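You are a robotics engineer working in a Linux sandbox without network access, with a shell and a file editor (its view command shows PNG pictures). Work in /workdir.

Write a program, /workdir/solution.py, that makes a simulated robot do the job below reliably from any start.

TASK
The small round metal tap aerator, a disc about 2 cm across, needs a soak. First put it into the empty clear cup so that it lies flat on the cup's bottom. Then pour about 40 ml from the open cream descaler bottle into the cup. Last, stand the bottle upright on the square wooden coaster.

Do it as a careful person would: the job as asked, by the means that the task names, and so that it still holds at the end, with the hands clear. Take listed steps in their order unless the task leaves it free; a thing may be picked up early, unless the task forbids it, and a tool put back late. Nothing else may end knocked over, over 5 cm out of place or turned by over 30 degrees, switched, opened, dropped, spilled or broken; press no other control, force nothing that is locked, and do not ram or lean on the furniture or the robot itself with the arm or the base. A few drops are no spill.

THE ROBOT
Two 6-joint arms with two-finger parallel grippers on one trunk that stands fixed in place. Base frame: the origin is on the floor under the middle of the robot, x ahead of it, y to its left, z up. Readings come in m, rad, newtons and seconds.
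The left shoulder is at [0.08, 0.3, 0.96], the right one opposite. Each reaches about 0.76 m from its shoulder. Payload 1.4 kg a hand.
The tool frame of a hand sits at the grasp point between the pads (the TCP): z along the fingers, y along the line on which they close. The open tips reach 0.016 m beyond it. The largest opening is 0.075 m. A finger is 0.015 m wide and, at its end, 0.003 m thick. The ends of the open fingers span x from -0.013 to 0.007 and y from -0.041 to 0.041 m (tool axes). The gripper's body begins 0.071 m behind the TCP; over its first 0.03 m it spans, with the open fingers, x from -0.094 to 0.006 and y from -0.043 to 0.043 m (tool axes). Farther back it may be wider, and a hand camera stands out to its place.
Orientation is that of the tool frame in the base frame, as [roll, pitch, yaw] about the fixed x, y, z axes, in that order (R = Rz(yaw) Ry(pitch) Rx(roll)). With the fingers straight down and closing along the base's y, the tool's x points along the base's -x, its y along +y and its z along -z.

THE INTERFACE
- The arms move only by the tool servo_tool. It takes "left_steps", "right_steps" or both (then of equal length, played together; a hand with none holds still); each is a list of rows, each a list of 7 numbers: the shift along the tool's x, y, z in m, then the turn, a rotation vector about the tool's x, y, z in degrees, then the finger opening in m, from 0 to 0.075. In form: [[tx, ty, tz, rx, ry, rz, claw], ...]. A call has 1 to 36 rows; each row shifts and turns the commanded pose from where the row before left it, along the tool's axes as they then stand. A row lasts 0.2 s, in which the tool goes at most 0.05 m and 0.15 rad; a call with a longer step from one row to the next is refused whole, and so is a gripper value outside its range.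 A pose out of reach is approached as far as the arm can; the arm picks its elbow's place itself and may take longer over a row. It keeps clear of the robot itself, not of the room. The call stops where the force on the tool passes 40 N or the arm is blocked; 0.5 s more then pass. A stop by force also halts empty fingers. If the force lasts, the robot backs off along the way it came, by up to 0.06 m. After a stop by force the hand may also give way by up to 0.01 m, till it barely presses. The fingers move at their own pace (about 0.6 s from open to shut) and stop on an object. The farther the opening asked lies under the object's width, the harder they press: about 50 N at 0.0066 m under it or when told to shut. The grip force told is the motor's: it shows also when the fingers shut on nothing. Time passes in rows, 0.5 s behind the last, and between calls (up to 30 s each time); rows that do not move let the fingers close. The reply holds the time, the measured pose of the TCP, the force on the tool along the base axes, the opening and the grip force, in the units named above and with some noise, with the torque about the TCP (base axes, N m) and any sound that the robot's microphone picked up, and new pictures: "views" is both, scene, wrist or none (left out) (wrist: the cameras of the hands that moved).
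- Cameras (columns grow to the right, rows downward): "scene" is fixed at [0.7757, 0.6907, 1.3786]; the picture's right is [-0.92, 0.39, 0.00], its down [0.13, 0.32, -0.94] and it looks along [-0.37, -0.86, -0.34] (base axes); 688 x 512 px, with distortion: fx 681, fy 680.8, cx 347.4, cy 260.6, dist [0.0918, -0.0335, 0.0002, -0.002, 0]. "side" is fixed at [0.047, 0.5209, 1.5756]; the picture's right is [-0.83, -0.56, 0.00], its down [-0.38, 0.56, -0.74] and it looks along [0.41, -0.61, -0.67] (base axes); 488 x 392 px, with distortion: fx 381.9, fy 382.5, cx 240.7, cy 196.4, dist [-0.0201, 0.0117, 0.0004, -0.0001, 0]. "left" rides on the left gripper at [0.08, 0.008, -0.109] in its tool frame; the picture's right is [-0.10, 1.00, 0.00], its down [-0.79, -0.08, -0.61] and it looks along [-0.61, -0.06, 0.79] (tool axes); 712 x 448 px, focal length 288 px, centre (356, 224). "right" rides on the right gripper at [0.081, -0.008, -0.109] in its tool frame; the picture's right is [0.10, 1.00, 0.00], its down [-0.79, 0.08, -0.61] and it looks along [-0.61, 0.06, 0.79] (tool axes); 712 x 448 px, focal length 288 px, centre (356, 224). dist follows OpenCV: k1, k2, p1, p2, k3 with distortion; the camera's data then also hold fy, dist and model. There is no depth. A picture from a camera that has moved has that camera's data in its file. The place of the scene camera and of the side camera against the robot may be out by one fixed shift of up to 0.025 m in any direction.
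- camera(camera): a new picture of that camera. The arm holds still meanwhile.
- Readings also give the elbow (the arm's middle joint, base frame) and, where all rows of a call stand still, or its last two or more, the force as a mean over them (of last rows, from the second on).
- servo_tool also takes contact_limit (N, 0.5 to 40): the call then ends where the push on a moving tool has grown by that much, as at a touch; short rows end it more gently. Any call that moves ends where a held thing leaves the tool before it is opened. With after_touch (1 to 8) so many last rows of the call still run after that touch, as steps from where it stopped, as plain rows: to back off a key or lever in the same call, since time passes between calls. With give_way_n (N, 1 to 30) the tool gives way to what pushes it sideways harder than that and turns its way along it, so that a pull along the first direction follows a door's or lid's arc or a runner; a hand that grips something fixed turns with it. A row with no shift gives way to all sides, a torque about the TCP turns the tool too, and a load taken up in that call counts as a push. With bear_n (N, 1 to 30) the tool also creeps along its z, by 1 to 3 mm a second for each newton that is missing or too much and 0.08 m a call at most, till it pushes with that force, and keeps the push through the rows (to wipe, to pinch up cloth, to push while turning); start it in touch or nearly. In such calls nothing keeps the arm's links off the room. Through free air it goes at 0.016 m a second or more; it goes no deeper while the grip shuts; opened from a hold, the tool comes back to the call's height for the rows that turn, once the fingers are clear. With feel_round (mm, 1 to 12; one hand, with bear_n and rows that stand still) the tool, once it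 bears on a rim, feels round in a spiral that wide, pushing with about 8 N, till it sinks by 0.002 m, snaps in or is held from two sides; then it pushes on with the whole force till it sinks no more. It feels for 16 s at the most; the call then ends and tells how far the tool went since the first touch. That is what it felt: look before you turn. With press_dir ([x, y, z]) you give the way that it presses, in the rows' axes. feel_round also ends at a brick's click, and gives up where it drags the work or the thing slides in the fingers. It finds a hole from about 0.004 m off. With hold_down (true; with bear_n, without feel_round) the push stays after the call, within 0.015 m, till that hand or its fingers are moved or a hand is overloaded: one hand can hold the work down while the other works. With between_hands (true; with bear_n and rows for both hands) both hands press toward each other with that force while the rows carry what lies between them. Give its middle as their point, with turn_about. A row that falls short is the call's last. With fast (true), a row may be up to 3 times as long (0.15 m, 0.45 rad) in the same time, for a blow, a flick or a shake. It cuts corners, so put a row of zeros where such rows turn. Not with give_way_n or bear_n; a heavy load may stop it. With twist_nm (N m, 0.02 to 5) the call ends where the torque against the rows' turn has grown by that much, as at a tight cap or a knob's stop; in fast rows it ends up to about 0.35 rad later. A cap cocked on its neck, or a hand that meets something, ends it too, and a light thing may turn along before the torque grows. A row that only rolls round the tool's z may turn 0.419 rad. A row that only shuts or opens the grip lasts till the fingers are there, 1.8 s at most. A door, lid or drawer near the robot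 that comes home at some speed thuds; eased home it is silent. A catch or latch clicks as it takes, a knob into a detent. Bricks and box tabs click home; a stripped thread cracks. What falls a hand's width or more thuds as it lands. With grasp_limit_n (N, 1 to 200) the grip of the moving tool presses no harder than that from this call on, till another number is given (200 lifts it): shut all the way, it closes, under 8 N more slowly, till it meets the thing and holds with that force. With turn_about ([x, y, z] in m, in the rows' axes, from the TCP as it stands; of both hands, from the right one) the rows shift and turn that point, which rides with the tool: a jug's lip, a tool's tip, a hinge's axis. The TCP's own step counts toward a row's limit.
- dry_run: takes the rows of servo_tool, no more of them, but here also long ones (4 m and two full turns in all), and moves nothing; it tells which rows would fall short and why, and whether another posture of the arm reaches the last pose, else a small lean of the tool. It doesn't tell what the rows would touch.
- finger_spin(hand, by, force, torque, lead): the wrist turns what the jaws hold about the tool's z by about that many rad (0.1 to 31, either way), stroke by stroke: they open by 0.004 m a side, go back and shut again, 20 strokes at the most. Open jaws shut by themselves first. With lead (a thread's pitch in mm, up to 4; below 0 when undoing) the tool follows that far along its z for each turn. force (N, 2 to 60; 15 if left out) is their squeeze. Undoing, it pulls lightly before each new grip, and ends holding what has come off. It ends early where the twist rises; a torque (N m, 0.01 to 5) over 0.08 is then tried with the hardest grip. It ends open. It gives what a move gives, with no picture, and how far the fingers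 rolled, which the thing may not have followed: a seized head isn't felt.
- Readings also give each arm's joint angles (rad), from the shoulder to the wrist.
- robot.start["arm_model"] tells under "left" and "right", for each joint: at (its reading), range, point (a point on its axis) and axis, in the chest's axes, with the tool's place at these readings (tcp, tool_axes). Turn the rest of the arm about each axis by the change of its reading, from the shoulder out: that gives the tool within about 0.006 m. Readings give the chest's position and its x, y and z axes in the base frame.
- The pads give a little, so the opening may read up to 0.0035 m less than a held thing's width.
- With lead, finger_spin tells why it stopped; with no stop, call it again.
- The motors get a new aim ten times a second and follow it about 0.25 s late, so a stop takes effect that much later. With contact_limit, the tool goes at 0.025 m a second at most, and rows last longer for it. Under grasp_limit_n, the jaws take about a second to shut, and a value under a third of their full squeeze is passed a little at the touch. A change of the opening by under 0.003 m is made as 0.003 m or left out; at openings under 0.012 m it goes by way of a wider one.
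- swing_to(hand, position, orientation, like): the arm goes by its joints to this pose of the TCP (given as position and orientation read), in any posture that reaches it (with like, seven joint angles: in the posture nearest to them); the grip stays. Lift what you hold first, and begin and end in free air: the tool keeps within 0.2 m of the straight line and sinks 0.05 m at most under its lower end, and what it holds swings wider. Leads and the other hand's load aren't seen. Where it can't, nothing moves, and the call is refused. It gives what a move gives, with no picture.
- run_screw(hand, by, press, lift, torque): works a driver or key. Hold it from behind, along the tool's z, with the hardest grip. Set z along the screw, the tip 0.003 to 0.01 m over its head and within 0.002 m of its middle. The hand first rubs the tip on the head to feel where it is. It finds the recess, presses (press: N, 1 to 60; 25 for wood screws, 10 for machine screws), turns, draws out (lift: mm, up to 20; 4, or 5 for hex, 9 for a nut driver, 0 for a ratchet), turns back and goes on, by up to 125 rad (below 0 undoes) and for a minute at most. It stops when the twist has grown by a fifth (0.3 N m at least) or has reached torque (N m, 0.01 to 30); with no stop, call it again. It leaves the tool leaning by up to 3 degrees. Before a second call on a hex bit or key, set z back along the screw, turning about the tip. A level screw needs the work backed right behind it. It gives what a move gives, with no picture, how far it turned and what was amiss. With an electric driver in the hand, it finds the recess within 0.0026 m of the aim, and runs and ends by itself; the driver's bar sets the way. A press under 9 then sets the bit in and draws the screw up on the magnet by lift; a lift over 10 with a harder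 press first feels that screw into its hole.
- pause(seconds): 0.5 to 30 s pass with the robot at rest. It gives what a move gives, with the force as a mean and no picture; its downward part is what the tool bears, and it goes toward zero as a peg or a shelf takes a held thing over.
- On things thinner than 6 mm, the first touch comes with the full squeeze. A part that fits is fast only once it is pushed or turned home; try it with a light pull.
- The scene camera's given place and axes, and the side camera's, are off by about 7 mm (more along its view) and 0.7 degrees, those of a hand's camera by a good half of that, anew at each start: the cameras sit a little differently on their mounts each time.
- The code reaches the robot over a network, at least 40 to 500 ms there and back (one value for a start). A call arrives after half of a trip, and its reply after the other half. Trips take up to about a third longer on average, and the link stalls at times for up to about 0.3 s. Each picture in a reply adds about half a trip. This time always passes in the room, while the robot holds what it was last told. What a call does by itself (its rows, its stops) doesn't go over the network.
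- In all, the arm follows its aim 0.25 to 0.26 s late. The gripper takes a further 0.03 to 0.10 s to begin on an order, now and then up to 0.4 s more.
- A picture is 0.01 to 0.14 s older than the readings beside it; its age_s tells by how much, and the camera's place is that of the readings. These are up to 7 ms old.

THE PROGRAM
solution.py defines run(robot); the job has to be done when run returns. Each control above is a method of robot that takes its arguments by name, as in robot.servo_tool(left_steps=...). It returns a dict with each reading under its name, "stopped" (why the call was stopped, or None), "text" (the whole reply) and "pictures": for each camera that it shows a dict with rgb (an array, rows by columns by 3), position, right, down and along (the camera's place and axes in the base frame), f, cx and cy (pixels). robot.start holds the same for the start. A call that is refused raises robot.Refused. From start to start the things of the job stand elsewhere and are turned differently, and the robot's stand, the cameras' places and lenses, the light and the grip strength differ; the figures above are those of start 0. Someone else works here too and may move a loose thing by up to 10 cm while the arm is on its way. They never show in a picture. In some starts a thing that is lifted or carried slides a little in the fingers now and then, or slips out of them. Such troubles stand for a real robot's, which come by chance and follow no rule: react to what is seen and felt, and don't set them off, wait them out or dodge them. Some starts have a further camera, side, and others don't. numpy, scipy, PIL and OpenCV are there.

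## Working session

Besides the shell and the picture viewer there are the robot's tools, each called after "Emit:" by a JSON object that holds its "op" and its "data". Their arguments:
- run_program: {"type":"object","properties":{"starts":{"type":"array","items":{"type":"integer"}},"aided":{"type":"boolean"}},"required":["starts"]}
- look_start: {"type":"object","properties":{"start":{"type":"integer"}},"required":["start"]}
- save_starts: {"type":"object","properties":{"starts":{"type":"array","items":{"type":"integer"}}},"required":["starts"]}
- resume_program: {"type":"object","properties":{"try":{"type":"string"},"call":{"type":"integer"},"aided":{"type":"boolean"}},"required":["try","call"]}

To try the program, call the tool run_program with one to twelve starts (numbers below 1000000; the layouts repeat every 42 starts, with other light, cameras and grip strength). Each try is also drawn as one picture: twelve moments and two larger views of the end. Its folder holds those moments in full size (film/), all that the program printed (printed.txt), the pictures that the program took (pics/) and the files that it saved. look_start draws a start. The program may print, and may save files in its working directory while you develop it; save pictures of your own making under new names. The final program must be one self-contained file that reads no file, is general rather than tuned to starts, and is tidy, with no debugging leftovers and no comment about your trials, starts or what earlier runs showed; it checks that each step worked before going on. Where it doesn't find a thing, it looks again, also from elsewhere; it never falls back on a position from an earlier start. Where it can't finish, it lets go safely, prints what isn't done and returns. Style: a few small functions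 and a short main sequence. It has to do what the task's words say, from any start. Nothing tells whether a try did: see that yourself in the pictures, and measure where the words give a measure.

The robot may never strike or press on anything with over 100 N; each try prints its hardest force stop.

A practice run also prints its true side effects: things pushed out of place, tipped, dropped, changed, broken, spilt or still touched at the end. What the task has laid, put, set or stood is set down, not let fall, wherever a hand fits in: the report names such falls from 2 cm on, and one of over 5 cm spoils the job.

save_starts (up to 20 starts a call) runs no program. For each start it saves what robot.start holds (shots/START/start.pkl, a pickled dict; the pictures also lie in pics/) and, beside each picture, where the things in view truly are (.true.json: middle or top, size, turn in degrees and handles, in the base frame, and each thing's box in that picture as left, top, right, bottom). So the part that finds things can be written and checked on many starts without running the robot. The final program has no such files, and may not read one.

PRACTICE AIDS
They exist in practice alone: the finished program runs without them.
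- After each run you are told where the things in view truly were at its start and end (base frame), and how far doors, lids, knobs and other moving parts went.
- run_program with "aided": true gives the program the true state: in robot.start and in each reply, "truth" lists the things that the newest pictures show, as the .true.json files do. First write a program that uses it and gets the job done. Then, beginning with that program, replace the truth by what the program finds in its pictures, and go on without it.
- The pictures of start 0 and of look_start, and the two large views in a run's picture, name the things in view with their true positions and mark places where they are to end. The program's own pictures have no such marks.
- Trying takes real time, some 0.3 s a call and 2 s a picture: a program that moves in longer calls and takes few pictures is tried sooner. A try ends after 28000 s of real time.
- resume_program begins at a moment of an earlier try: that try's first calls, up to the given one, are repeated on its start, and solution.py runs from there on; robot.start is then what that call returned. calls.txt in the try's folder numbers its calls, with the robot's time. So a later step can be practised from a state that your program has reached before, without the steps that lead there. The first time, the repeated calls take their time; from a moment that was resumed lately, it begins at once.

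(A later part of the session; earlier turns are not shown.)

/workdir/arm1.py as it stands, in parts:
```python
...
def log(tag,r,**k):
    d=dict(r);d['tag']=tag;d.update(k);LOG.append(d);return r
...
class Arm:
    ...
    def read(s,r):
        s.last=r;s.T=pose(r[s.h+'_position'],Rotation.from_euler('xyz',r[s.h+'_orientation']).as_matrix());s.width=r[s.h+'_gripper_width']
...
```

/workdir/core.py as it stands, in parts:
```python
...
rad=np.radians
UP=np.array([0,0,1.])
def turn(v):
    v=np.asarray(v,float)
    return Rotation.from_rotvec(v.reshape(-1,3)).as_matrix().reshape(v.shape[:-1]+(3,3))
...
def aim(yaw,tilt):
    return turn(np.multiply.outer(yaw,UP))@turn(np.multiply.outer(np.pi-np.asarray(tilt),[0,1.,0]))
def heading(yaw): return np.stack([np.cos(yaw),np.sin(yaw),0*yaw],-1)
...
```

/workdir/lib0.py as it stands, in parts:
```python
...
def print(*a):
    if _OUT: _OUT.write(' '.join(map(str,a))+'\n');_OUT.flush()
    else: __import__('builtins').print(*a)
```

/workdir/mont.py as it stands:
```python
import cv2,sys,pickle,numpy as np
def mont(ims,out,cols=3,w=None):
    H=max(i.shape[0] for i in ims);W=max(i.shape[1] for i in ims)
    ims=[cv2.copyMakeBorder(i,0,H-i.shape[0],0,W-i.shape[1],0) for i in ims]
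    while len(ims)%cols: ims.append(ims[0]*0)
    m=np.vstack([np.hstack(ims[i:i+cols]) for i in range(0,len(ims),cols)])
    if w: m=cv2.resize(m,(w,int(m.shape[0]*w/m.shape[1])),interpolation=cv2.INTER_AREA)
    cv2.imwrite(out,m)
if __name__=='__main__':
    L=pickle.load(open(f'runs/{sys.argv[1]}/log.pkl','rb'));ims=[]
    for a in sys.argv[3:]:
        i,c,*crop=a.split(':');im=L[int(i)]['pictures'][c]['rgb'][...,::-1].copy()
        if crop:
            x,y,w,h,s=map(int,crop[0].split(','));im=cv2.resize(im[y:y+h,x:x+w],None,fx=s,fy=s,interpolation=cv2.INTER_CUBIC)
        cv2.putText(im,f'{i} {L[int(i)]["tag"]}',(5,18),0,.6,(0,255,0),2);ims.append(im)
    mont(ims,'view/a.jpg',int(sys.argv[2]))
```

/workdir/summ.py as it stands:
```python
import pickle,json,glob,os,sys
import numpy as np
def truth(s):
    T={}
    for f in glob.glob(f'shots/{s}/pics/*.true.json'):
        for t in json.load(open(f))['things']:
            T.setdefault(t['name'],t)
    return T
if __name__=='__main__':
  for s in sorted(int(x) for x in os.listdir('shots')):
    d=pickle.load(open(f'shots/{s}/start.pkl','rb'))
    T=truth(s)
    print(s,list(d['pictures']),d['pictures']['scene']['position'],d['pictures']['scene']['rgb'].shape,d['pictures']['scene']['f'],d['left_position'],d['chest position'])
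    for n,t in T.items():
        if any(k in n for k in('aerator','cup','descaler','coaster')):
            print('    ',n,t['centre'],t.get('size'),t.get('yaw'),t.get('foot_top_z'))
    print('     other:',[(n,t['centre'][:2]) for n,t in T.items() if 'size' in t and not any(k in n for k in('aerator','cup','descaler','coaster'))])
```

```bash
cd /workdir && cut -c1-210 runs/010_start16/out.txt | sed 's/ w 0.07.*//'
```

```text
1 up left t 2.1 p [0.2728 0.2999 0.9985] err [ 2.8 -0.1 -1.5] lag [-0.   -0.59  0.21  0.38 -0.09 -0.21] dq [  0.3 -29.7  10.4  19.6  -0.3  -0.1] F [3.6, 1.0, 2.3]
2 up right t 4.0 p [ 0.2724 -0.2989  1.0007] err [2.4 1.1 0.7] lag [-0.07 -0.33  0.5   0.05  0.32  0.13] dq [ -0.2 -30.2  10.1  20.2   0.2   0.1] F [2.6, 1.1, 2.0]
3 out right t 6.2 p [ 0.3985 -0.3001  1.0751] err [-1.5 -0.1 -4.9] lag [ 0.03 -0.34 -0.31 -0.41  0.07  0.17] dq [ -0.1  -9.9  -0.3 -33.5   0.2  -0. ] F [-1.1, 1.6, -2.8]
4 over right t 8.8 p [ 0.6792 -0.2402  1.0394] err [-0.8 -0.2 -0.6] lag [-0.05  0.09 -0.1  -0.2  -0.38 -0.51] dq [  5.6  45.5 -26.8 -44.6   0.5   0.7] F [-11.3, -1.4, -2.4]
5 low right t 9.8 p [ 0.6815 -0.2404  0.9976] err [ 1.5 -0.4  7.6] lag [-0.01  0.27  0.84 -0.52 -0.34 -0.48] dq [ -0.    1.8   7.4 -10.1  -0.   -0. ] F [-0.4, 0.3, 2.8]
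6   fix right t 10.6 p [ 0.6797 -0.2401  0.9903] err [ 1.2 -0.5  7.9] lag [-0.04  0.42  0.57 -0.26 -0.44 -0.26] dq [ 0.   0.1  1.1 -0.8 -0.2 -0.7] F [0.8, -0.4, 1.7]
7 down right t 11.8 p [ 0.6796 -0.2405  0.9855] err [ 1.1 -0.9  8.1] lag [-0.03  0.42  0.81 -0.73 -0.54 -0.29] dq [-0.   0.3  0.4 -0.5  0.1  0. ] F [-0.8, 0.7, 1.4]
   camz 0.9478264679810646
8 down right t 13.1 p [ 0.6786 -0.2408  0.9807] err [ 0.1 -1.2  8.3] lag [-0.01  0.7   0.3  -0.39 -0.51 -0.28] dq [-0.   0.1  1.1 -1.3 -0.  -0. ] F [0.3, 0.3, 2.2]
   camz 0.9427668527539476
9 down right t 14.3 p [ 0.6786 -0.2407  0.9741] err [ 0.1 -1.1  6.7] lag [-0.02  0.58  0.21 -0.3  -0.53 -0.28] dq [ 0.   0.5  0.7 -1.1  0.   0. ] F [0.8, 0.7, 1.5]
   camz 0.9364264679810645
10 down right t 15.5 p [ 0.6786 -0.2409  0.9701] err [ 0.1 -1.3  7.7] lag [ 0.01  0.7   0.17 -0.25 -0.5  -0.28] dq [-0.   0.3  0.6 -1.  -0.  -0. ] F [-0.4, 0.7, 1.7]
   camz 0.9321668527539475
11 down right t 16.7 p [ 0.6781 -0.2407  0.965 ] err [-0.4 -1.1  7.6] lag [ 0.02  0.79  0.1  -0.39 -0.38 -0.27] dq [-0.   0.3  0.6 -0.8 -0.1 -0. ] F [-0.4, -0.5, 1.7]
   camz 0.9273273364224767
12 down right t 17.9 p [ 0.6791 -0.2405  0.9613] err [ 0.6 -0.9  8.9] lag [ 0.    0.69  0.57 -0.77 -0.39 -0.28] dq [ 0.   0.5  0.1 -0.6  0.   0. ] F [0.7, 0.0, 2.1]
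   camz 0.9236273364224767
13 down right t 19.1 p [ 0.6782 -0.2401  0.9566] err [-0.3 -0.5  9.2] lag [-0.06  0.92  0.27 -0.69 -0.46 -0.26] dq [ 0.1  0.2  0.8 -1.   0.1 -0. ] F [-0.3, -0.9, 1.7]
   camz 0.9189264679810647
14 down right t 20.4 p [ 0.6794 -0.2405  0.9567] err [ 0.9 -0.9 14.3] lag [ 0.02  1.2   0.59 -0.78 -0.32 -0.24] dq [-0.1  0.2  0.2 -0.8 -0.1 -0. ] F [1.1, 0.3, 3.1]
   camz 0.917859842951969
15 down right t 21.6 p [ 0.6796 -0.2407  0.9565] err [ 1.1 -1.1 19.1] lag [ 0.05  1.6   1.1  -1.69 -0.3  -0.23] dq [-0.   0.1 -0.  -0.  -0.  -0. ] F [-0.4, -0.8, 6.1]
   camz 0.917659842951969
16 down right t 22.8 p [ 0.6796 -0.2404  0.9564] err [ 1.1 -0.8 24. ] lag [ 0.05  2.08  1.41 -2.36 -0.19 -0.19] dq [ 0.  -0.   0.1 -0.2 -0.1 -0. ] F [1.6, 0.1, 8.7]
   camz 0.9173009162058252
17 down right t 24.0 p [ 0.6794 -0.2403  0.9565] err [ 0.9 -0.7 29.1] lag [-0.01  2.63  1.58 -2.92 -0.35 -0.21] dq [ 0.1 -0.1  0.2 -0.4  0.2  0. ] F [0.7, -0.3, 10.5]
   camz 0.9170119124849415
20 up right t 26.2 p [ 0.6783 -0.2413  1.0687] err [-0.2 -1.7 -8.7] lag [ 0.1  -0.29 -0.85  0.32 -0.25 -0.21] dq [ -0.1  -3.9 -21.6  27.6  -0.1  -0. ] F [-8.7, 0.3, -4.6]
21 out right t 28.8 p [ 0.4022 -0.2989  1.081 ] err [2.2 1.1 1. ] lag [-0.28  0.01 -0.12  0.72 -0.24 -0.22] dq [ -5.1 -46.2  34.8  34.4   0.3   0.5] F [3.1, 0.6, 2.9]
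23 out left t 31.1 p [0.4003 0.3001 1.0742] err [ 0.3  0.1 -5.8] lag [ 0.14 -0.62 -0.34 -0.04  0.27 -0.17] dq [ -0.1  -9.9  -0.6 -33.6  -0.4  -0. ] F [1.0, 1.0, -1.2]
24 over left t 34.2 p [0.643  0.0492 1.024 ] err [0.1 0.5 4. ] lag [ 0.01  0.51 -0.42  0.53  0.26  0.3 ] dq [-23.2  54.8 -46.2 -25.2   0.   -0.5] F [-11.6, 6.3, -3.6]
25 pre left t 35.5 p [0.6423 0.0491 0.9677] err [-0.6  0.4  7.7] lag [ 0.03  0.62  0.5  -0.84  0.22  0.31] dq [ -0.    0.3  12.  -12.    0.   -0. ] F [2.0, 0.0, 3.1]
26   fix left t 36.3 p [0.642  0.0495 0.9595] err [-1.5  1.1  7.2] lag [ 0.02  0.98 -0.32 -0.28  0.29  0.23] dq [ 0.   0.3  1.3 -1.4  0.2  0.4] F [-8.9, 3.4, 0.3]
28 at left t 37.5 p [0.6947 0.0263 0.9551] err [ 1.3 -0.7  5.1] lag [ 0.04 -0.14  1.01 -0.31  0.11 -0.05] dq [ -0.   19.5 -34.3  14.3  -0.   -0. ] F [-14.1, 6.7, -2.2]
29   fix left t 38.4 p [0.6934 0.0272 0.9465] err [ 1.3 -0.5  1.6] lag [ 0.01 -0.18  0.43  0.13  0.07 -0.06] dq [ 0.1 -0.   1.5 -0.7  0.1 -0.1] F [11.4, -4.9, 0.7]
30   fix left t 39.2 p [0.6919 0.027  0.9439] err [-0.2 -0.4 -4.5] lag [ 0.04 -0.5   0.26 -0.19 -0.02 -0.09] dq [-0.1  0.2 -0.3  0.7  0.1  0. ] F [-12.3, 6.4, -2.8]
31   fix left t 40.0 p [0.6939 0.0276 0.9453] err [ 0.3  0.2 -9.2] lag [-0.02 -0.68 -0.34  0.4  -0.02 -0.11] dq [ 0.1 -0.1  0.4 -0.9 -0.1 -0. ] F [3.4, -1.2, -0.7]
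32   fix left t 40.8 p [0.6936 0.0271 0.9531] err [ 0.5  0.3 -6.1] lag [-0.02 -0.7   0.34 -0.15  0.03 -0.1 ] dq [-0.1 -0.1 -1.3  1.2 -0.1 -0. ] F [-3.5, 2.3, -0.9]
33   fix left t 41.6 p [0.6937 0.0264 0.9522] err [ 0.7 -0.3 -3.9] lag [ 0.01 -0.93  1.21 -0.69  0.01 -0.13] dq [-0.   0.2 -0.1 -0.1  0.1  0. ] F [15.4, -6.2, 1.8]
34   fix left t 42.5 p [0.6931 0.0281 0.9451] err [ 0.4  0.8 -8.8] lag [-0.09 -1.17  0.94 -0.71 -0.09 -0.17] dq [ 0.1  0.   1.1 -0.5  0.1  0. ] F [16.5, -6.9, 1.5]
35   fix left t 43.4 p [0.6934 0.027  0.9482] err [  0.4   0.9 -10.6] lag [-0.12 -1.06  0.33 -0.22 -0.23 -0.23] dq [-0.1 -0.3  0.3 -0.5  0.   0. ] F [5.6, -1.9, -0.5]
37 grip left t 46.8 p [0.6935 0.0268 0.953 ] err [ 0.5  0.7 -5.8] lag [-0.1  -0.54  0.03  0.07 -0.17 -0.16] dq [-0.  -0.5  0.3 -0.3 -0.1 -0.1] F [5.5, -2.8, 1.0] w 0.0559 10.9 None []
{'name': 'dosing cup', 'centre': [0.699, 0.028, 0.93], 'size': [0.06, 0.057, 0.06], 'yaw': -166.0, 'tilt': 0, 'foot_top_z': [0.9, 0.96]}
38 lift left t 47.7 p [0.6921 0.0273 0.9815] err [-0.9  1.2  2.7] lag [-0.09  1.7  -3.05  1.83 -0.16 -0.16] dq [-0.  -0.3 -5.3  4.7 -0.  -0. ] F [-7.9, 3.2, -2.1] w 0.0559 10.7 None []
{'name': 'dosing cup', 'centre': [0.698, 0.028, 0.96], 'size': [0.06, 0.057, 0.06], 'yaw': -166.0, 'tilt': 1, 'foot_top_z': [0.929, 0.99]}
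39 carry left t 50.2 p [ 0.5795 -0.0174  0.9578] err [ -0.5   2.6 -12.2] lag [-0.19 -1.18  0.61 -1.44 -0.01  0.05] dq [ -8.1 -23.4  44.8 -17.9  -0.1  -0. ] F [3.2, -0.1, 0.5] w 0.0559 10.2 None []
{'name': 'dosing cup', 'centre': [0.584, -0.015, 0.935], 'size': [0.06, 0.057, 0.06], 'yaw': -174.0, 'tilt': 2, 'foot_top_z': [0.904, 0.967]}
40 down left t 52.2 p [ 0.5829 -0.0206  0.9516] err [ 2.9 -0.6  6.6] lag [-0.1   0.15  0.61  0.15 -0.03  0.03] dq [-0.1 -0.   3.7 -6.6  0.   0. ] F [5.3, -3.8, 1.9] w 0.0559 10.6 None []
{'name': 'dosing cup', 'centre': [0.589, -0.019, 0.93], 'size': [0.06, 0.057, 0.06], 'yaw': -174.0, 'tilt': 0, 'foot_top_z': [0.9, 0.96]}
41 open left t 53.9 p [ 0.5827 -0.0207  0.9512] err [ 2.7 -0.7  6.2] lag [-0.08  0.15  0.51  0.24 -0.01  0.05] dq [-0.  -0.   0.1 -0.1 -0.  -0. ] F [2.8, 0.3, 0.9]
{'name': 'dosing cup', 'centre': [0.589, -0.019, 0.93], 'size': [0.06, 0.057, 0.06], 'yaw': -174.0, 'tilt': 0, 'foot_top_z': [0.9, 0.96]}
42 away left t 55.5 p [0.5408 0.0064 1.0234] err [ 3.4  0.2 -1.6] lag [-0.32 -0.54  0.24  0.52 -0.45 -0.07] dq [  0.2 -13.9   4.2  10.4   0.4   0.1] F [6.1, -4.0, 2.8]
```

View /workdir/runs/010_start16/film.png

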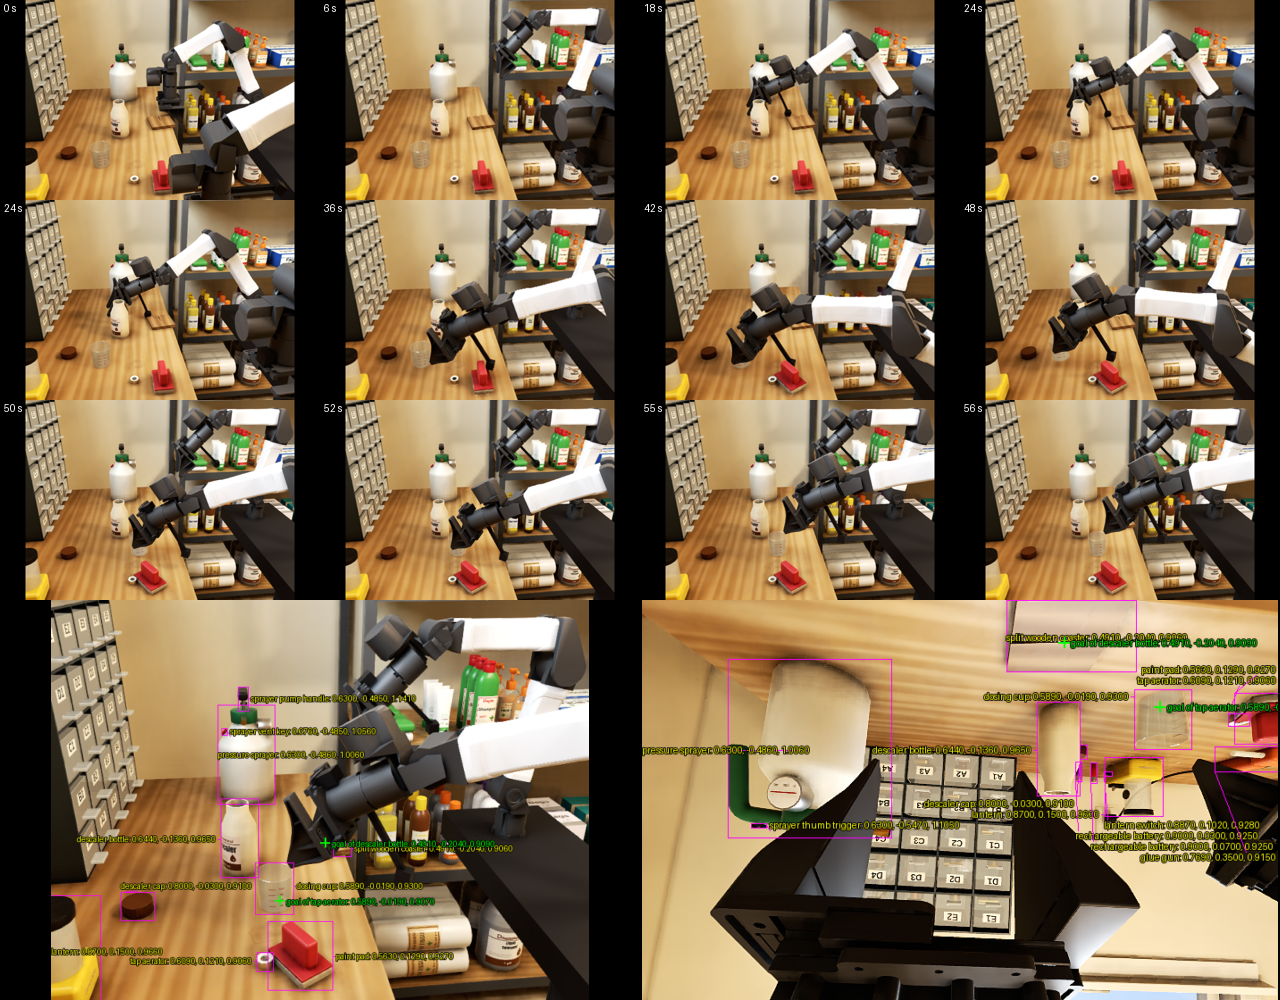

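```bash
cd /workdir && cat > t2.py <<'E'
from core import *
def finger(g):
    P=[]
    for u in np.linspace(0,1,16):
        z=.016-.076*u
        for x in np.linspace(.007,-.013-.077*u,14):
            for y in(0,.003+.029*u):
                for s in(1,-1):P.append([x,s*(g/2+y),z])
    return np.array(P)
F=finger(.059)
zz=np.linspace(0,.13,40);rr=np.interp(zz,[0,.006,.09,.115,.13],[.026,.03,.03,.018,.018]);a=np.linspace(0,6.28,24)
B=np.array([[r*np.cos(b),r*np.sin(b),z] for r,z in zip(rr,zz) for b in a])
for t,h,dep in((60,.068,.004),(66,.068,.004),(72,.069,.004),(76,.077,.004),(66,.06,.006)):
  for psi in(10,20,30,40,50):
    o=[]
    for phi in(55,65,75,85,92):
        d=heading(rad(90.-psi));Q=turn(rad(phi)*np.cross(UP,d));Rt=Q@aim(0.,rad(t))
        lip=Q@(d*.017+UP*.13);tcp=Q@[-dep,0,h]
        Fi=F@Rt.T+tcp-lip;Bo=B@Q.T-lip
        f=lambda P:-P[np.hypot(*(P-d*.012)[:,:2].T)<.035][:,2].min(initial=0)
        st=np.outer(np.linspace(0,.012,5),d)[:,:2];low=Fi[Fi[:,2]<0]
        sd=np.linalg.norm(low[:,None,:2]-st,axis=-1).min(initial=.099)
        o.append('%2d: f%2.0f b%2.0f s%2.0f'%(phi,f(Fi)*1e3,f(Bo)*1e3,sd*1e3))
    print(t,h,psi,' | '.join(o))
F=finger(.028)
for t in(10,20,30,40,50,60,66):
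    R=aim(0.,rad(t));P=F@R.T-R@[-.001,0,.0105];o=[]
    for off in(-.006,-.003,0,.004,.008,.012):
        m=np.hypot(P[:,0]+off,P[:,1])>.0285-.002
        o.append('%d:%4.1f'%(off*1e3,P[m][:,2].min()*1e3))
    print(t,o)
# onset angle against fill
g=np.mgrid[-.03:.03:61j,-.03:.03:61j,.002:.13:129j].reshape(3,-1).T
g=g[np.hypot(g[:,0],g[:,1])<np.interp(g[:,2],[0,.006,.09,.115,.13],[.026,.03,.03,.018,.018])-.0015]
print([(p,int((((g-[.0165,0,.13])@[-np.sin(rad(p)),0,np.cos(rad(p))])<0).sum()/1000)) for p in(40,50,55,60,65,70,75,80,85,88,90,92,95,100)])
E
python3 t2.py
```

```text
60 0.068 10 55: f44 b27 s 2 | 65: f38 b17 s 3 | 75: f34 b11 s 3 | 85: f36 b 7 s 4 | 92: f41 b 3 s 5
60 0.068 20 55: f42 b27 s 7 | 65: f35 b17 s 8 | 75: f31 b11 s 8 | 85: f31 b 7 s 9 | 92: f36 b 3 s 9
60 0.068 30 55: f40 b27 s12 | 65: f33 b17 s12 | 75: f29 b11 s13 | 85: f26 b 7 s13 | 92: f29 b 3 s14
60 0.068 40 55: f34 b27 s17 | 65: f28 b17 s17 | 75: f24 b11 s18 | 85: f21 b 7 s18 | 92: f22 b 3 s18
60 0.068 50 55: f22 b27 s21 | 65: f13 b17 s21 | 75: f10 b11 s22 | 85: f 8 b 7 s22 | 92: f 6 b 3 s22
66 0.068 10 55: f42 b27 s 6 | 65: f36 b17 s 8 | 75: f33 b11 s 9 | 85: f34 b 7 s10 | 92: f38 b 3 s10
66 0.068 20 55: f41 b27 s12 | 65: f34 b17 s13 | 75: f29 b11 s13 | 85: f28 b 7 s14 | 92: f31 b 3 s15
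66 0.068 30 55: f38 b27 s16 | 65: f31 b17 s17 | 75: f26 b11 s18 | 85: f23 b 7 s19 | 92: f24 b 3 s19
66 0.068 40 55: f31 b27 s21 | 65: f22 b17 s21 | 75: f10 b11 s22 | 85: f 7 b 7 s22 | 92: f 5 b 3 s23
66 0.068 50 55: f17 b27 s25 | 65: f 9 b17 s25 | 75: f 7 b11 s25 | 85: f 1 b 7 s26 | 92: f 0 b 3 s26
72 0.069 10 55: f41 b27 s 9 | 65: f36 b17 s12 | 75: f32 b11 s14 | 85: f31 b 7 s14 | 92: f35 b 3 s15
72 0.069 20 55: f40 b27 s16 | 65: f32 b17 s17 | 75: f28 b11 s18 | 85: f25 b 7 s19 | 92: f26 b 3 s19
72 0.069 30 55: f36 b27 s20 | 65: f29 b17 s21 | 75: f22 b11 s22 | 85: f20 b 7 s23 | 92: f 6 b 3 s23
72 0.069 40 55: f24 b27 s25 | 65: f 9 b17 s25 | 75: f 7 b11 s26 | 85: f 4 b 7 s26 | 92: f 2 b 3 s26
72 0.069 50 55: f 2 b27 s28 | 65: f 0 b17 s29 | 75: f-0 b11 s29 | 85: f-0 b 7 s29 | 92: f-0 b 3 s32
76 0.077 10 55: f41 b27 s 8 | 65: f34 b17 s11 | 75: f29 b11 s13 | 85: f29 b 7 s14 | 92: f31 b 3 s14
76 0.077 20 55: f38 b27 s13 | 65: f31 b17 s16 | 75: f26 b11 s17 | 85: f22 b 7 s18 | 92: f24 b 3 s19
76 0.077 30 55: f37 b27 s18 | 65: f28 b17 s20 | 75: f22 b11 s21 | 85: f19 b 7 s22 | 92: f17 b 3 s22
76 0.077 40 55: f31 b27 s23 | 65: f13 b17 s24 | 75: f10 b11 s25 | 85: f 4 b 7 s25 | 92: f 3 b 3 s26
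76 0.077 50 55: f 7 b27 s27 | 65: f 5 b17 s28 | 75: f-0 b11 s28 | 85: f-0 b 7 s28 | 92: f-0 b 3 s30
66 0.06 10 55: f44 b27 s10 | 65: f37 b17 s12 | 75: f33 b11 s14 | 85: f34 b 7 s14 | 92: f37 b 3 s15
66 0.06 20 55: f41 b27 s16 | 65: f34 b17 s17 | 75: f29 b11 s18 | 85: f28 b 7 s19 | 92: f30 b 3 s19
66 0.06 30 55: f34 b27 s21 | 65: f29 b17 s22 | 75: f23 b11 s22 | 85: f 8 b 7 s23 | 92: f 6 b 3 s23
66 0.06 40 55: f13 b27 s25 | 65: f10 b17 s26 | 75: f 4 b11 s26 | 85: f 2 b 7 s26 | 92: f 1 b 3 s26
66 0.06 50 55: f 4 b27 s29 | 65: f-0 b17 s29 | 75: f-0 b11 s30 | 85: f-0 b 7 s31 | 92: f-0 b 3 s34
10 ['-6: 8.2', '-3: 8.4', '0: 7.6', '4: 2.2', '8:-3.3', '12:-3.9']
20 ['-6: 6.4', '-3: 6.4', '0:11.1', '4: 5.5', '8:-1.1', '12:-2.6']
30 ['-6: 4.4', '-3: 4.4', '0: 8.8', '4: 8.2', '8: 1.2', '12:-1.1']
40 ['-6: 2.3', '-3: 2.3', '0: 6.2', '4: 6.2', '8: 3.5', '12: 0.5']
50 ['-6: 0.1', '-3: 0.1', '0: 3.4', '4: 3.4', '8: 6.6', '12: 2.1']
60 ['-6:-2.1', '-3:-2.1', '0: 0.5', '4: 0.5', '8: 3.0', '12: 3.0']
66 ['-6:-3.4', '-3:-3.4', '0:-1.3', '4:-1.3', '8: 0.8', '12: 0.8']
[(40, 265), (50, 253), (55, 244), (60, 232), (65, 215), (70, 189), (75, 153), (80, 112), (85, 73), (88, 51), (90, 38), (92, 26), (95, 11), (100, 1)]
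```

```bash
mkdir -p /workdir/src && cd /workdir && cat > src/a_geo.py <<'E'
"""Put the aerator into the cup, pour 40 ml of descaler over it and stand the bottle on the coaster."""
from collections import namedtuple
from itertools import product

import cv2
import numpy as np
from scipy import ndimage
from scipy.optimize import least_squares
from scipy.spatial.transform import Rotation

rad = np.radians
UP = np.array([0, 0, 1.0])
BENCH = 0.9
OPEN = 0.075


class Setback(Exception):
    """A step did not work as planned."""


# ---------------------------------------------------------------- geometry

def turn(vector):
    vector = np.array(vector, float)
    return Rotation.from_rotvec(vector.reshape(-1, 3)).as_matrix().reshape(vector.shape[:-1] + (3, 3))


def about(axis, angle):
    return turn(np.asarray(angle)[..., None] * np.asarray(axis))


def rotation_vector(R):
    return Rotation.from_matrix(R).as_rotvec()


def pose(p, R):
    T = np.zeros(np.broadcast_shapes(np.shape(p)[:-1], R.shape[:-2]) + (4, 4))
    T[..., :3, :3], T[..., :3, 3], T[..., 3, 3] = R, p, 1
    return T


def moved(T, shift):
    return pose(T[..., :3, 3] + shift, T[..., :3, :3])


def heading(yaw):
    return np.stack([np.cos(yaw), np.sin(yaw), 0 * yaw], -1)


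def aim(yaw, tilt):
    """Tool axes with the fingers tilted from straight down toward the given heading."""
    return about(UP, yaw) @ about([0, 1, 0], np.pi - np.asarray(tilt))


def between(A, B, count):
    """Evenly spaced poses after A, up to B."""
    part = np.arange(1, count + 1)[:, None] / count
    swing = rotation_vector(A[:3, :3].T @ B[:3, :3])
    return pose(A[:3, 3] + part * (B - A)[:3, 3], A[:3, :3] @ turn(part * swing))


def shoulder(side):
    return np.array([0.06, 0.3 * side, 0.96])


def bearing(side, p):
    return np.arctan2(*(p - shoulder(side))[1::-1])


# ---------------------------------------------------------------- the arm's reach and bulk

UPPER_ARM, FOREARM = 0.264, 0.2522
JOINT_LOW = np.array([-2.5, -1.5, -1.0, -1.536, -1.536, -2.06])
JOINT_HIGH = np.array([2.5, 2.05, 3.05, 1.536, 1.536, 2.06])
# Balls (x, y, z, radius) in tool axes; a finger's y counts from its pad.
FINGER = np.array([[-3, 2, 8, 9], [-10, 5, -12, 13], [-8, 12, -38, 15], [-35, 10, -38, 17],
                   [-70, 10, -58, 19], [-20, 14, -60, 19]]) / 1000
HAND = np.array([[80, 0, -109, 18], [45, 0, -120, 12], [-15, 25, -85, 24], [-15, -25, -85, 24],
                 [-73, 25, -85, 24], [-73, -25, -85, 24], [-44, 0, -130, 40], [-44, 0, -180, 45],
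                 [-85, 0, -170, 40]]) / 1000


def posture(T, side):
    """Joint angles for tool poses, the span from shoulder to wrist, and points along the arm."""
    R = T[..., :3, :3]
    centre = T[..., :3, 3] - R @ [0.044, 0, 0.1663] - shoulder(side)
    yaw = np.arctan2(centre[..., 1], centre[..., 0])
    M = about(UP, -yaw) @ R
    pitch = np.arctan2(M[..., 0, 2], M[..., 2, 2]) % (2 * np.pi)
    out = np.hypot(centre[..., 0], centre[..., 1]) - 0.02 - 0.074 * np.sin(pitch)
    up = centre[..., 2] - 0.074 * np.cos(pitch)
    span = np.hypot(out, up)
    bend = np.arccos(np.clip((span ** 2 - UPPER_ARM ** 2 - FOREARM ** 2) / (2 * UPPER_ARM * FOREARM), -1, 1))
    lean = np.arctan2(out, up) - np.arctan2(FOREARM * np.sin(bend), UPPER_ARM + FOREARM * np.cos(bend))
    joints = np.stack([yaw, lean, bend + 0.24, pitch - lean - bend - 0.24, np.arcsin(M[..., 1, 2].clip(-1, 1)),
                       np.arctan2(M[..., 1, 0], M[..., 1, 1])], -1)
    part = np.linspace(0, 1, 5)
    radial = 0.02 + np.multiply.outer(UPPER_ARM * np.sin(lean), 1 - part) + np.multiply.outer(out, part)
    height = np.multiply.outer(UPPER_ARM * np.cos(lean), 1 - part) + np.multiply.outer(up, part)
    return joints, span, shoulder(side) + radial[..., None] * heading(yaw)[..., None, :] + height[..., None] * UP


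def bulk(T, side, opening, load=()):
    """Centres and radii of balls that stand for the hand (its camera first), its load and the forearm."""
    finger = FINGER + [0, opening / 2, 0, 0]
    balls = np.vstack([HAND, finger, finger * [1, -1, 1, 1], np.reshape(load, (-1, 4))])
    centres = T[..., None, :3, 3] + balls[:, :3] @ np.swapaxes(T[..., :3, :3], -1, -2)
    return np.concatenate([centres, posture(T, side)[2]], -2), np.r_[balls[:, 3], [0.042] * 5]


def gap(points, posts):
    """Distance from points to the nearest of some upright cylinders (x, y, radius, bottom, top)."""
    x, y, z = np.moveaxis(points[..., None, :], -1, 0)
    aside = np.hypot(x - posts[:, 0], y - posts[:, 1]) - posts[:, 2]
    above = np.maximum(z - posts[:, 4], posts[:, 3] - z)
    return (np.hypot(aside.clip(0), above.clip(0)) + np.maximum(aside, above).clip(None, 0)).min(-1)


def risk(T, side, posts, opening=OPEN, load=()):
    """How near tool poses come to a collision or to the arm's limits: 0 is at ease, from 1 on it can't be done."""
    joints, span, _ = posture(T, side)
    centres, radii = bulk(T, side, opening, load)
    return np.max([1 - (gap(centres, posts) - radii).min(-1) / 0.035,
                   1 - (centres[..., 0, 2] - BENCH - 0.016) / 0.012,
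                   1 - np.minimum(joints - JOINT_LOW, JOINT_HIGH - joints).min(-1) / 0.15,
                   (span - 0.48) / 0.036, 0 * span], 0)
E
cat > src/b_plan.py <<'E'


# ---------------------------------------------------------------- planning

# The room that each thing takes, as cylinders (radius, bottom, top) over its foot.
ROOM = {'aerator': [(0.011, 0, 0.002)], 'cup': [(0.03, 0, 0.06)], 'bottle': [(0.03, 0, 0.105), (0.019, 0, 0.13)],
        'coaster': [(0.055, 0, 0.002)], 'pad': [(0.045, 0, 0.012), (0.028, 0, 0.055)],
        'sprayer': [(0.062, 0, 0.17), (0.035, 0, 0.26), (0.11, 0.19, 0.21)]}
# Ways to hold a thing: tilts of the fingers, the TCP's height over the foot and its distance short of the axis.
Hold = namedtuple('Hold', 'tilts height short opening')
HOLDS = {'aerator': Hold(np.arange(20, 53, 4), 0.019, 0.007, 0.045),
         'cup': Hold(np.arange(44, 69, 4), 0.05, 0.005, OPEN),
         'neck': Hold(np.arange(60, 97, 4), 0.122, 0.006, 0.065),
         'bottle': Hold(np.arange(62, 75, 4), 0.072, 0.004, OPEN)}
YAWS = rad(np.arange(-60, 61, 7.5))
Option = namedtuple('Option', 'risk side poses')


def obstacles(places, *without):
    return np.array([[*p[:2], r, p[2] + low, p[2] + high] for name, p in places.items() if name not in without
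                     for r, low, high in ROOM[name]] + [[0, 0, 0.12, 0, 1.0]])


def backed_off(T, distance=0.07):
    return moved(T, -distance * T[..., :3, 2])


def holds(side, foot, hold, posts):
    """Tool poses (by tilt and yaw) that hold a thing standing at foot, and the risk of going to each."""
    yaws = bearing(side, foot) + YAWS
    T = pose(foot + hold.height * UP - hold.short * heading(yaws), aim(yaws, rad(hold.tilts)[:, None]))
    way = np.stack([backed_off(T, distance) for distance in (0, 0.035, 0.07)])
    return T, risk(way, side, posts, hold.opening).max(0) + 0.1 * YAWS ** 2


def pour_poses(cup, yaw, grip, swing, tips):
    """Tool poses that tip the bottle, held at grip in tool axes, toward yaw + swing with its lip over the cup."""
    way = heading(yaw + swing)
    tipped = about(np.cross(UP, way), rad(tips))
    height = np.interp(tips, [0, 30, 55, 65, 75, 85], [0.165, 0.14, 0.106, 0.098, 0.092, 0.09])
    lip = cup + height[..., None] * UP - np.interp(tips, [0, 30, 55], [0.075, 0.045, 0.012])[..., None] * way
    foot = lip - (tipped @ (0.017 * way + 0.13 * UP)[..., None])[..., 0]
    return pose(foot, tipped @ about(UP, yaw)) @ np.linalg.inv(grip)


def pours(side, cup, grip, posts):
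    """The least risk of pouring with this grip, and the yaw and swing that have it."""
    yaw, swing = np.array(list(product(bearing(side, cup) + YAWS, rad([-68, -58, -48, 48, 58, 68])))).T
    T = pour_poses(cup, yaw, grip, swing, np.array([0, 30, 55, 75, 95.0])[:, None])
    load = [[*(grip @ [0, 0, z, 1])[:3], 0.03] for z in (0.025, 0.06, 0.1)]
    risks = risk(T, side, posts, 0.06, load).max(0) + 0.4 * (abs(swing) - rad(48))
    best = risks.argmin()
    return risks[best], yaw[best], swing[best]
E
cat > t3.py <<'E'
exec(open('src/a_geo.py').read()+open('src/b_plan.py').read())
from summ import truth
import time
KEY={'aerator':'tap aerator','cup':'dosing cup','bottle':'descaler bottle','coaster':'split wooden coaster','pad':'paint pad','sprayer':'pressure sprayer'}
def world(s):
    T=truth(s);return {k:np.r_[T[n]['centre'][:2],.9] for k,n in KEY.items() if n in T}
if __name__=='__main__':
  for s in range(32):
    W=world(s);o='%2d %d'%(s,len(W));t0=time.time()
    for side in(1,-1):
        _,a=holds(side,W['aerator'],HOLDS['aerator'],obstacles(W,'aerator'));a=a.min(1)
        h=Hold(np.arange(20,69,4),.068,.003,.03);_,r=holds(side,W['cup'],h,obstacles(W,'cup','aerator'));r=r.min(1)
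        dt=abs(HOLDS['aerator'].tilts[:,None]-h.tilts);ins=(np.maximum(a[:,None],r)+(dt/25)**2)
        _,c=holds(side,W['cup'],HOLDS['cup'],obstacles(W,'cup'))
        _,n=holds(side,W['bottle'],HOLDS['neck'],obstacles(W,'bottle'))
        hb=HOLDS['bottle'];T,b=holds(side,W['bottle'],hb,obstacles(W,'bottle','aerator'));b=b.min(1)
        _,k=holds(side,W['coaster']+.012*UP,hb,obstacles(W,'bottle','aerator','coaster'));k=k.min(1)
        p=[pours(side,W['cup'],np.linalg.inv(pose(np.array([-hb.short,0,hb.height]),aim(0.,rad(t)))),obstacles(W,'cup','bottle','aerator')) for t in hb.tilts];pr=np.array([x[0] for x in p])
        f=lambda v:'%4.2f'%v if v<1.5 else ' -- '
        o+=' || '+'LR'[side<0]+' pick %s rel %s INS %s cup %s neck %s bot %s pour %s coa %s ALL %s'%tuple(map(f,(a.min(),r.min(),ins.min(),c.min(),n.min(),b.min(),pr.min(),k.min(),np.max([b,k,pr],0).min())))
    print(o)
  print(time.time()-t0)
E
python3 t3.py
```

```text
 0 6 || L pick 0.00 rel 0.00 INS 0.00 cup 0.00 neck 0.72 bot  --  pour 0.00 coa 0.14 ALL  --  || R pick 0.00 rel 0.00 INS 0.10 cup 0.00 neck 0.00 bot 0.01 pour 0.07 coa 0.03 ALL 0.07
 1 6 || L pick 1.14 rel 0.00 INS 1.14 cup 0.00 neck  --  bot  --  pour 0.07 coa 1.49 ALL  --  || R pick 0.27 rel 0.00 INS 0.27 cup 0.00 neck 0.00 bot 0.04 pour 0.00 coa 0.00 ALL 0.04
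 2 6 || L pick 0.53 rel 0.00 INS 0.62 cup 0.00 neck  --  bot  --  pour 0.00 coa 0.10 ALL  --  || R pick 0.77 rel 0.00 INS 0.77 cup 0.00 neck 0.00 bot 0.03 pour 0.00 coa 0.00 ALL 0.03
 3 6 || L pick 0.73 rel 0.00 INS 0.73 cup 0.01 neck 0.01 bot 0.50 pour 0.00 coa 0.00 ALL 0.50 || R pick 1.17 rel 0.00 INS 1.17 cup 0.00 neck 0.13 bot 0.55 pour 0.07 coa 0.00 ALL 0.55
 4 6 || L pick 0.00 rel 0.00 INS 0.00 cup 0.00 neck 0.41 bot 1.35 pour 0.00 coa 0.00 ALL 1.35 || R pick  --  rel 0.00 INS  --  cup 0.00 neck 0.00 bot 0.43 pour 0.00 coa 0.00 ALL 0.43
 5 6 || L pick 0.64 rel 0.00 INS 0.64 cup 0.00 neck 0.86 bot  --  pour 0.00 coa 0.58 ALL  --  || R pick  --  rel 0.00 INS  --  cup 0.00 neck 0.00 bot 0.22 pour 0.00 coa 0.01 ALL 0.22
 6 6 || L pick 0.71 rel 0.00 INS 0.87 cup 0.18 neck 0.93 bot  --  pour 0.14 coa 0.00 ALL  --  || R pick 0.73 rel 0.00 INS 0.73 cup 0.00 neck 0.08 bot 0.31 pour 0.07 coa 0.00 ALL 0.31
 7 6 || L pick 0.00 rel 0.00 INS 0.00 cup 0.01 neck 0.00 bot 0.22 pour 0.00 coa 0.44 ALL 0.44 || R pick 0.02 rel 0.00 INS 0.02 cup 0.00 neck 0.01 bot 0.30 pour 0.00 coa 0.13 ALL 0.34
 8 6 || L pick 0.03 rel 0.00 INS 0.33 cup 0.00 neck 0.24 bot 0.87 pour 0.14 coa 0.00 ALL 0.87 || R pick 0.58 rel  --  INS  --  cup  --  neck 0.00 bot 0.00 pour  --  coa 0.00 ALL  -- 
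 9 6 || L pick 0.00 rel 0.71 INS 1.12 cup 0.89 neck  --  bot  --  pour 1.06 coa 0.00 ALL  --  || R pick 0.41 rel 0.78 INS 1.19 cup 0.95 neck 0.08 bot 0.55 pour 1.13 coa 0.00 ALL 1.13
10 6 || L pick 0.00 rel 0.00 INS 0.10 cup 0.00 neck 0.00 bot 0.60 pour 0.07 coa  --  ALL  --  || R pick 0.01 rel 0.00 INS 0.03 cup 0.00 neck 0.80 bot 1.45 pour 0.00 coa 0.00 ALL 1.45
11 6 || L pick 0.00 rel 0.00 INS 0.01 cup 0.00 neck 0.01 bot 0.01 pour 0.00 coa 0.00 ALL 0.01 || R pick 0.34 rel 0.00 INS 0.34 cup 0.00 neck 0.00 bot 0.00 pour 0.00 coa 0.00 ALL 0.00
12 6 || L pick 0.67 rel 0.00 INS 0.67 cup 0.00 neck 0.06 bot 0.71 pour 0.00 coa 0.00 ALL 0.71 || R pick  --  rel 0.00 INS  --  cup 0.00 neck 0.00 bot 0.23 pour 0.00 coa 0.00 ALL 0.23
13 6 || L pick 0.00 rel 0.00 INS 0.00 cup 0.00 neck  --  bot  --  pour 0.07 coa 0.00 ALL  --  || R pick 0.00 rel 0.00 INS 0.00 cup 0.00 neck 0.00 bot 0.00 pour 0.00 coa 0.00 ALL 0.00
14 6 || L pick 0.61 rel 0.00 INS 0.61 cup 0.00 neck 0.01 bot 0.01 pour 0.00 coa 0.00 ALL 0.01 || R pick 1.30 rel 0.00 INS 1.30 cup 0.00 neck 0.00 bot 0.24 pour 0.07 coa 0.00 ALL 0.24
15 6 || L pick 0.00 rel 0.00 INS 0.10 cup 0.00 neck 0.36 bot 1.18 pour 0.07 coa 0.00 ALL 1.18 || R pick 0.00 rel  --  INS  --  cup  --  neck 0.00 bot 0.07 pour  --  coa 0.00 ALL  -- 
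16 6 || L pick 0.60 rel 0.35 INS 1.20 cup 0.52 neck 0.00 bot 0.57 pour 0.53 coa 0.00 ALL 0.57 || R pick 1.26 rel 0.72 INS 1.49 cup 0.90 neck 0.00 bot 0.02 pour 1.07 coa 0.00 ALL 1.07
17 6 || L pick 0.50 rel 0.00 INS 0.50 cup 0.00 neck 0.00 bot 0.27 pour 0.00 coa 0.42 ALL 0.50 || R pick  --  rel 0.00 INS  --  cup 0.00 neck 0.00 bot 0.27 pour 0.00 coa 0.00 ALL 0.27
18 6 || L pick 0.00 rel 0.00 INS 0.00 cup 0.00 neck 0.00 bot 0.00 pour 0.00 coa 0.00 ALL 0.00 || R pick 0.00 rel  --  INS  --  cup  --  neck 0.00 bot 0.00 pour  --  coa 0.00 ALL  -- 
19 6 || L pick 0.42 rel 0.00 INS 0.52 cup 0.09 neck 0.00 bot 0.00 pour 0.14 coa 0.54 ALL 0.54 || R pick  --  rel  --  INS  --  cup  --  neck 0.00 bot 0.00 pour  --  coa 0.00 ALL  -- 
20 6 || L pick 1.37 rel 0.00 INS 1.37 cup 0.37 neck 0.00 bot 0.00 pour 0.00 coa 0.00 ALL 0.24 || R pick  --  rel  --  INS  --  cup  --  neck 0.00 bot 0.00 pour  --  coa 0.04 ALL  -- 
21 6 || L pick 0.83 rel  --  INS  --  cup  --  neck 0.00 bot 0.21 pour  --  coa  --  ALL  --  || R pick  --  rel 1.18 INS  --  cup 1.47 neck 0.00 bot 0.00 pour 0.87 coa 0.01 ALL 0.87
22 6 || L pick 0.37 rel 0.00 INS 0.59 cup 0.00 neck 0.03 bot 0.30 pour 0.00 coa 0.00 ALL 0.30 || R pick  --  rel 0.00 INS  --  cup 0.00 neck 0.00 bot 0.12 pour 0.08 coa 0.00 ALL 0.14
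23 6 || L pick 0.78 rel 0.00 INS 0.78 cup 0.00 neck 0.41 bot 1.26 pour 0.00 coa 0.00 ALL 1.26 || R pick 0.94 rel 0.00 INS 0.94 cup 0.00 neck 0.01 bot 0.07 pour 0.00 coa 0.00 ALL 0.07
24 6 || L pick 1.21 rel 0.00 INS 1.21 cup 0.00 neck  --  bot  --  pour 0.00 coa 0.00 ALL  --  || R pick  --  rel 0.00 INS  --  cup 0.00 neck 0.10 bot 0.83 pour 0.00 coa 0.00 ALL 0.83
25 6 || L pick 0.43 rel 0.00 INS 0.43 cup 0.00 neck  --  bot  --  pour 0.07 coa 0.00 ALL  --  || R pick  --  rel 0.00 INS  --  cup 0.00 neck 0.80 bot  --  pour 0.07 coa 0.00 ALL  -- 
26 6 || L pick 0.01 rel 0.00 INS 0.01 cup 0.00 neck 0.31 bot 1.11 pour 0.00 coa 0.00 ALL 1.11 || R pick  --  rel 0.00 INS  --  cup 0.00 neck 0.00 bot 0.26 pour 0.00 coa 0.00 ALL 0.26
27 6 || L pick 0.22 rel 0.00 INS 0.22 cup 0.00 neck 0.00 bot 0.00 pour 0.00 coa 0.00 ALL 0.00 || R pick  --  rel 0.00 INS  --  cup 0.00 neck 0.00 bot 0.00 pour 0.14 coa 0.00 ALL 0.14
28 6 || L pick 0.43 rel 0.00 INS 0.47 cup 0.00 neck 1.07 bot  --  pour 0.15 coa 0.00 ALL  --  || R pick 1.41 rel 0.20 INS 1.44 cup 0.37 neck 0.00 bot 0.01 pour 0.57 coa 0.00 ALL 0.57
29 6 || L pick 0.00 rel 0.36 INS 0.74 cup 0.47 neck  --  bot  --  pour 0.33 coa  --  ALL  --  || R pick 0.00 rel 0.00 INS 0.00 cup 0.00 neck 0.00 bot 0.02 pour 0.00 coa 0.00 ALL 0.07
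30 6 || L pick 0.47 rel 0.00 INS 1.09 cup 0.00 neck 0.00 bot 0.24 pour 0.14 coa 1.41 ALL 1.41 || R pick 0.64 rel 0.02 INS 0.64 cup 0.24 neck 0.00 bot 0.00 pour 0.07 coa 0.00 ALL 0.07
31 6 || L pick 0.41 rel 0.00 INS 0.44 cup 0.00 neck  --  bot  --  pour 0.14 coa 0.03 ALL  --  || R pick  --  rel 0.29 INS  --  cup 0.47 neck 0.01 bot 0.62 pour 0.66 coa 0.00 ALL 0.70
0.10437917709350586
```

```bash
cd /workdir && cat > t4.py <<'E'
import pickle,cv2,numpy as np
from mont import mont
L=pickle.load(open('runs/009_start0/log.pkl','rb'))
g=lambda i:np.log(cv2.GaussianBlur(L[i]['pictures']['left']['rgb'].astype(np.float32),(0,0),.8)[110:220,230:330]+8)
ref=g(8);A=[];B=[];C=[]
for i in(23,29,31,32,35,38):
    d=g(i)-ref;d-=np.median(d,axis=(0,1))
    up=lambda a:cv2.resize(np.clip(128+a,0,255).astype(np.uint8),None,fx=3,fy=3,interpolation=cv2.INTER_CUBIC)
    A.append(up(d[...,::-1]*500));B.append(up(np.dstack([d[...,1]-d[...,0]]*3)*1200));C.append(up(np.dstack([d[...,2]-d[...,1]]*3)*1200))
mont(A+B+C,'view/a.jpg',6)
print({k:v for k,v in L[8]['pictures']['left'].items() if k!='rgb'});print(L[38].get('truth')[:3])
E
python3 t4.py
```

```text
{'position': array([0.4472, 0.2542, 1.0247]), 'right': array([0.6208, 0.7812, 0.0665]), 'down': array([ 0.0656, -0.1363,  0.9885]), 'along': array([ 0.7812, -0.6094, -0.1358]), 'f': 288.3, 'cx': 356.0, 'cy': 224.0, 'age_s': 0.038}
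[{'name': 'tap aerator', 'centre': [0.606, 0.029, 0.91], 'size': [0.022, 0.021, 0.012], 'yaw': -32.0, 'tilt': 180, 'foot_top_z': [0.904, 0.916]}, {'name': 'dosing cup', 'centre': [0.605, 0.038, 0.93], 'size': [0.06, 0.057, 0.06], 'yaw': -145.0, 'tilt': 0, 'foot_top_z': [0.9, 0.96]}, {'name': 'descaler bottle', 'centre': [0.637, -0.026, 1.014], 'size': [0.06, 0.058, 0.13], 'yaw': 25.0, 'tilt': 86, 'foot_top_z': [0.969, 1.06]}]
```

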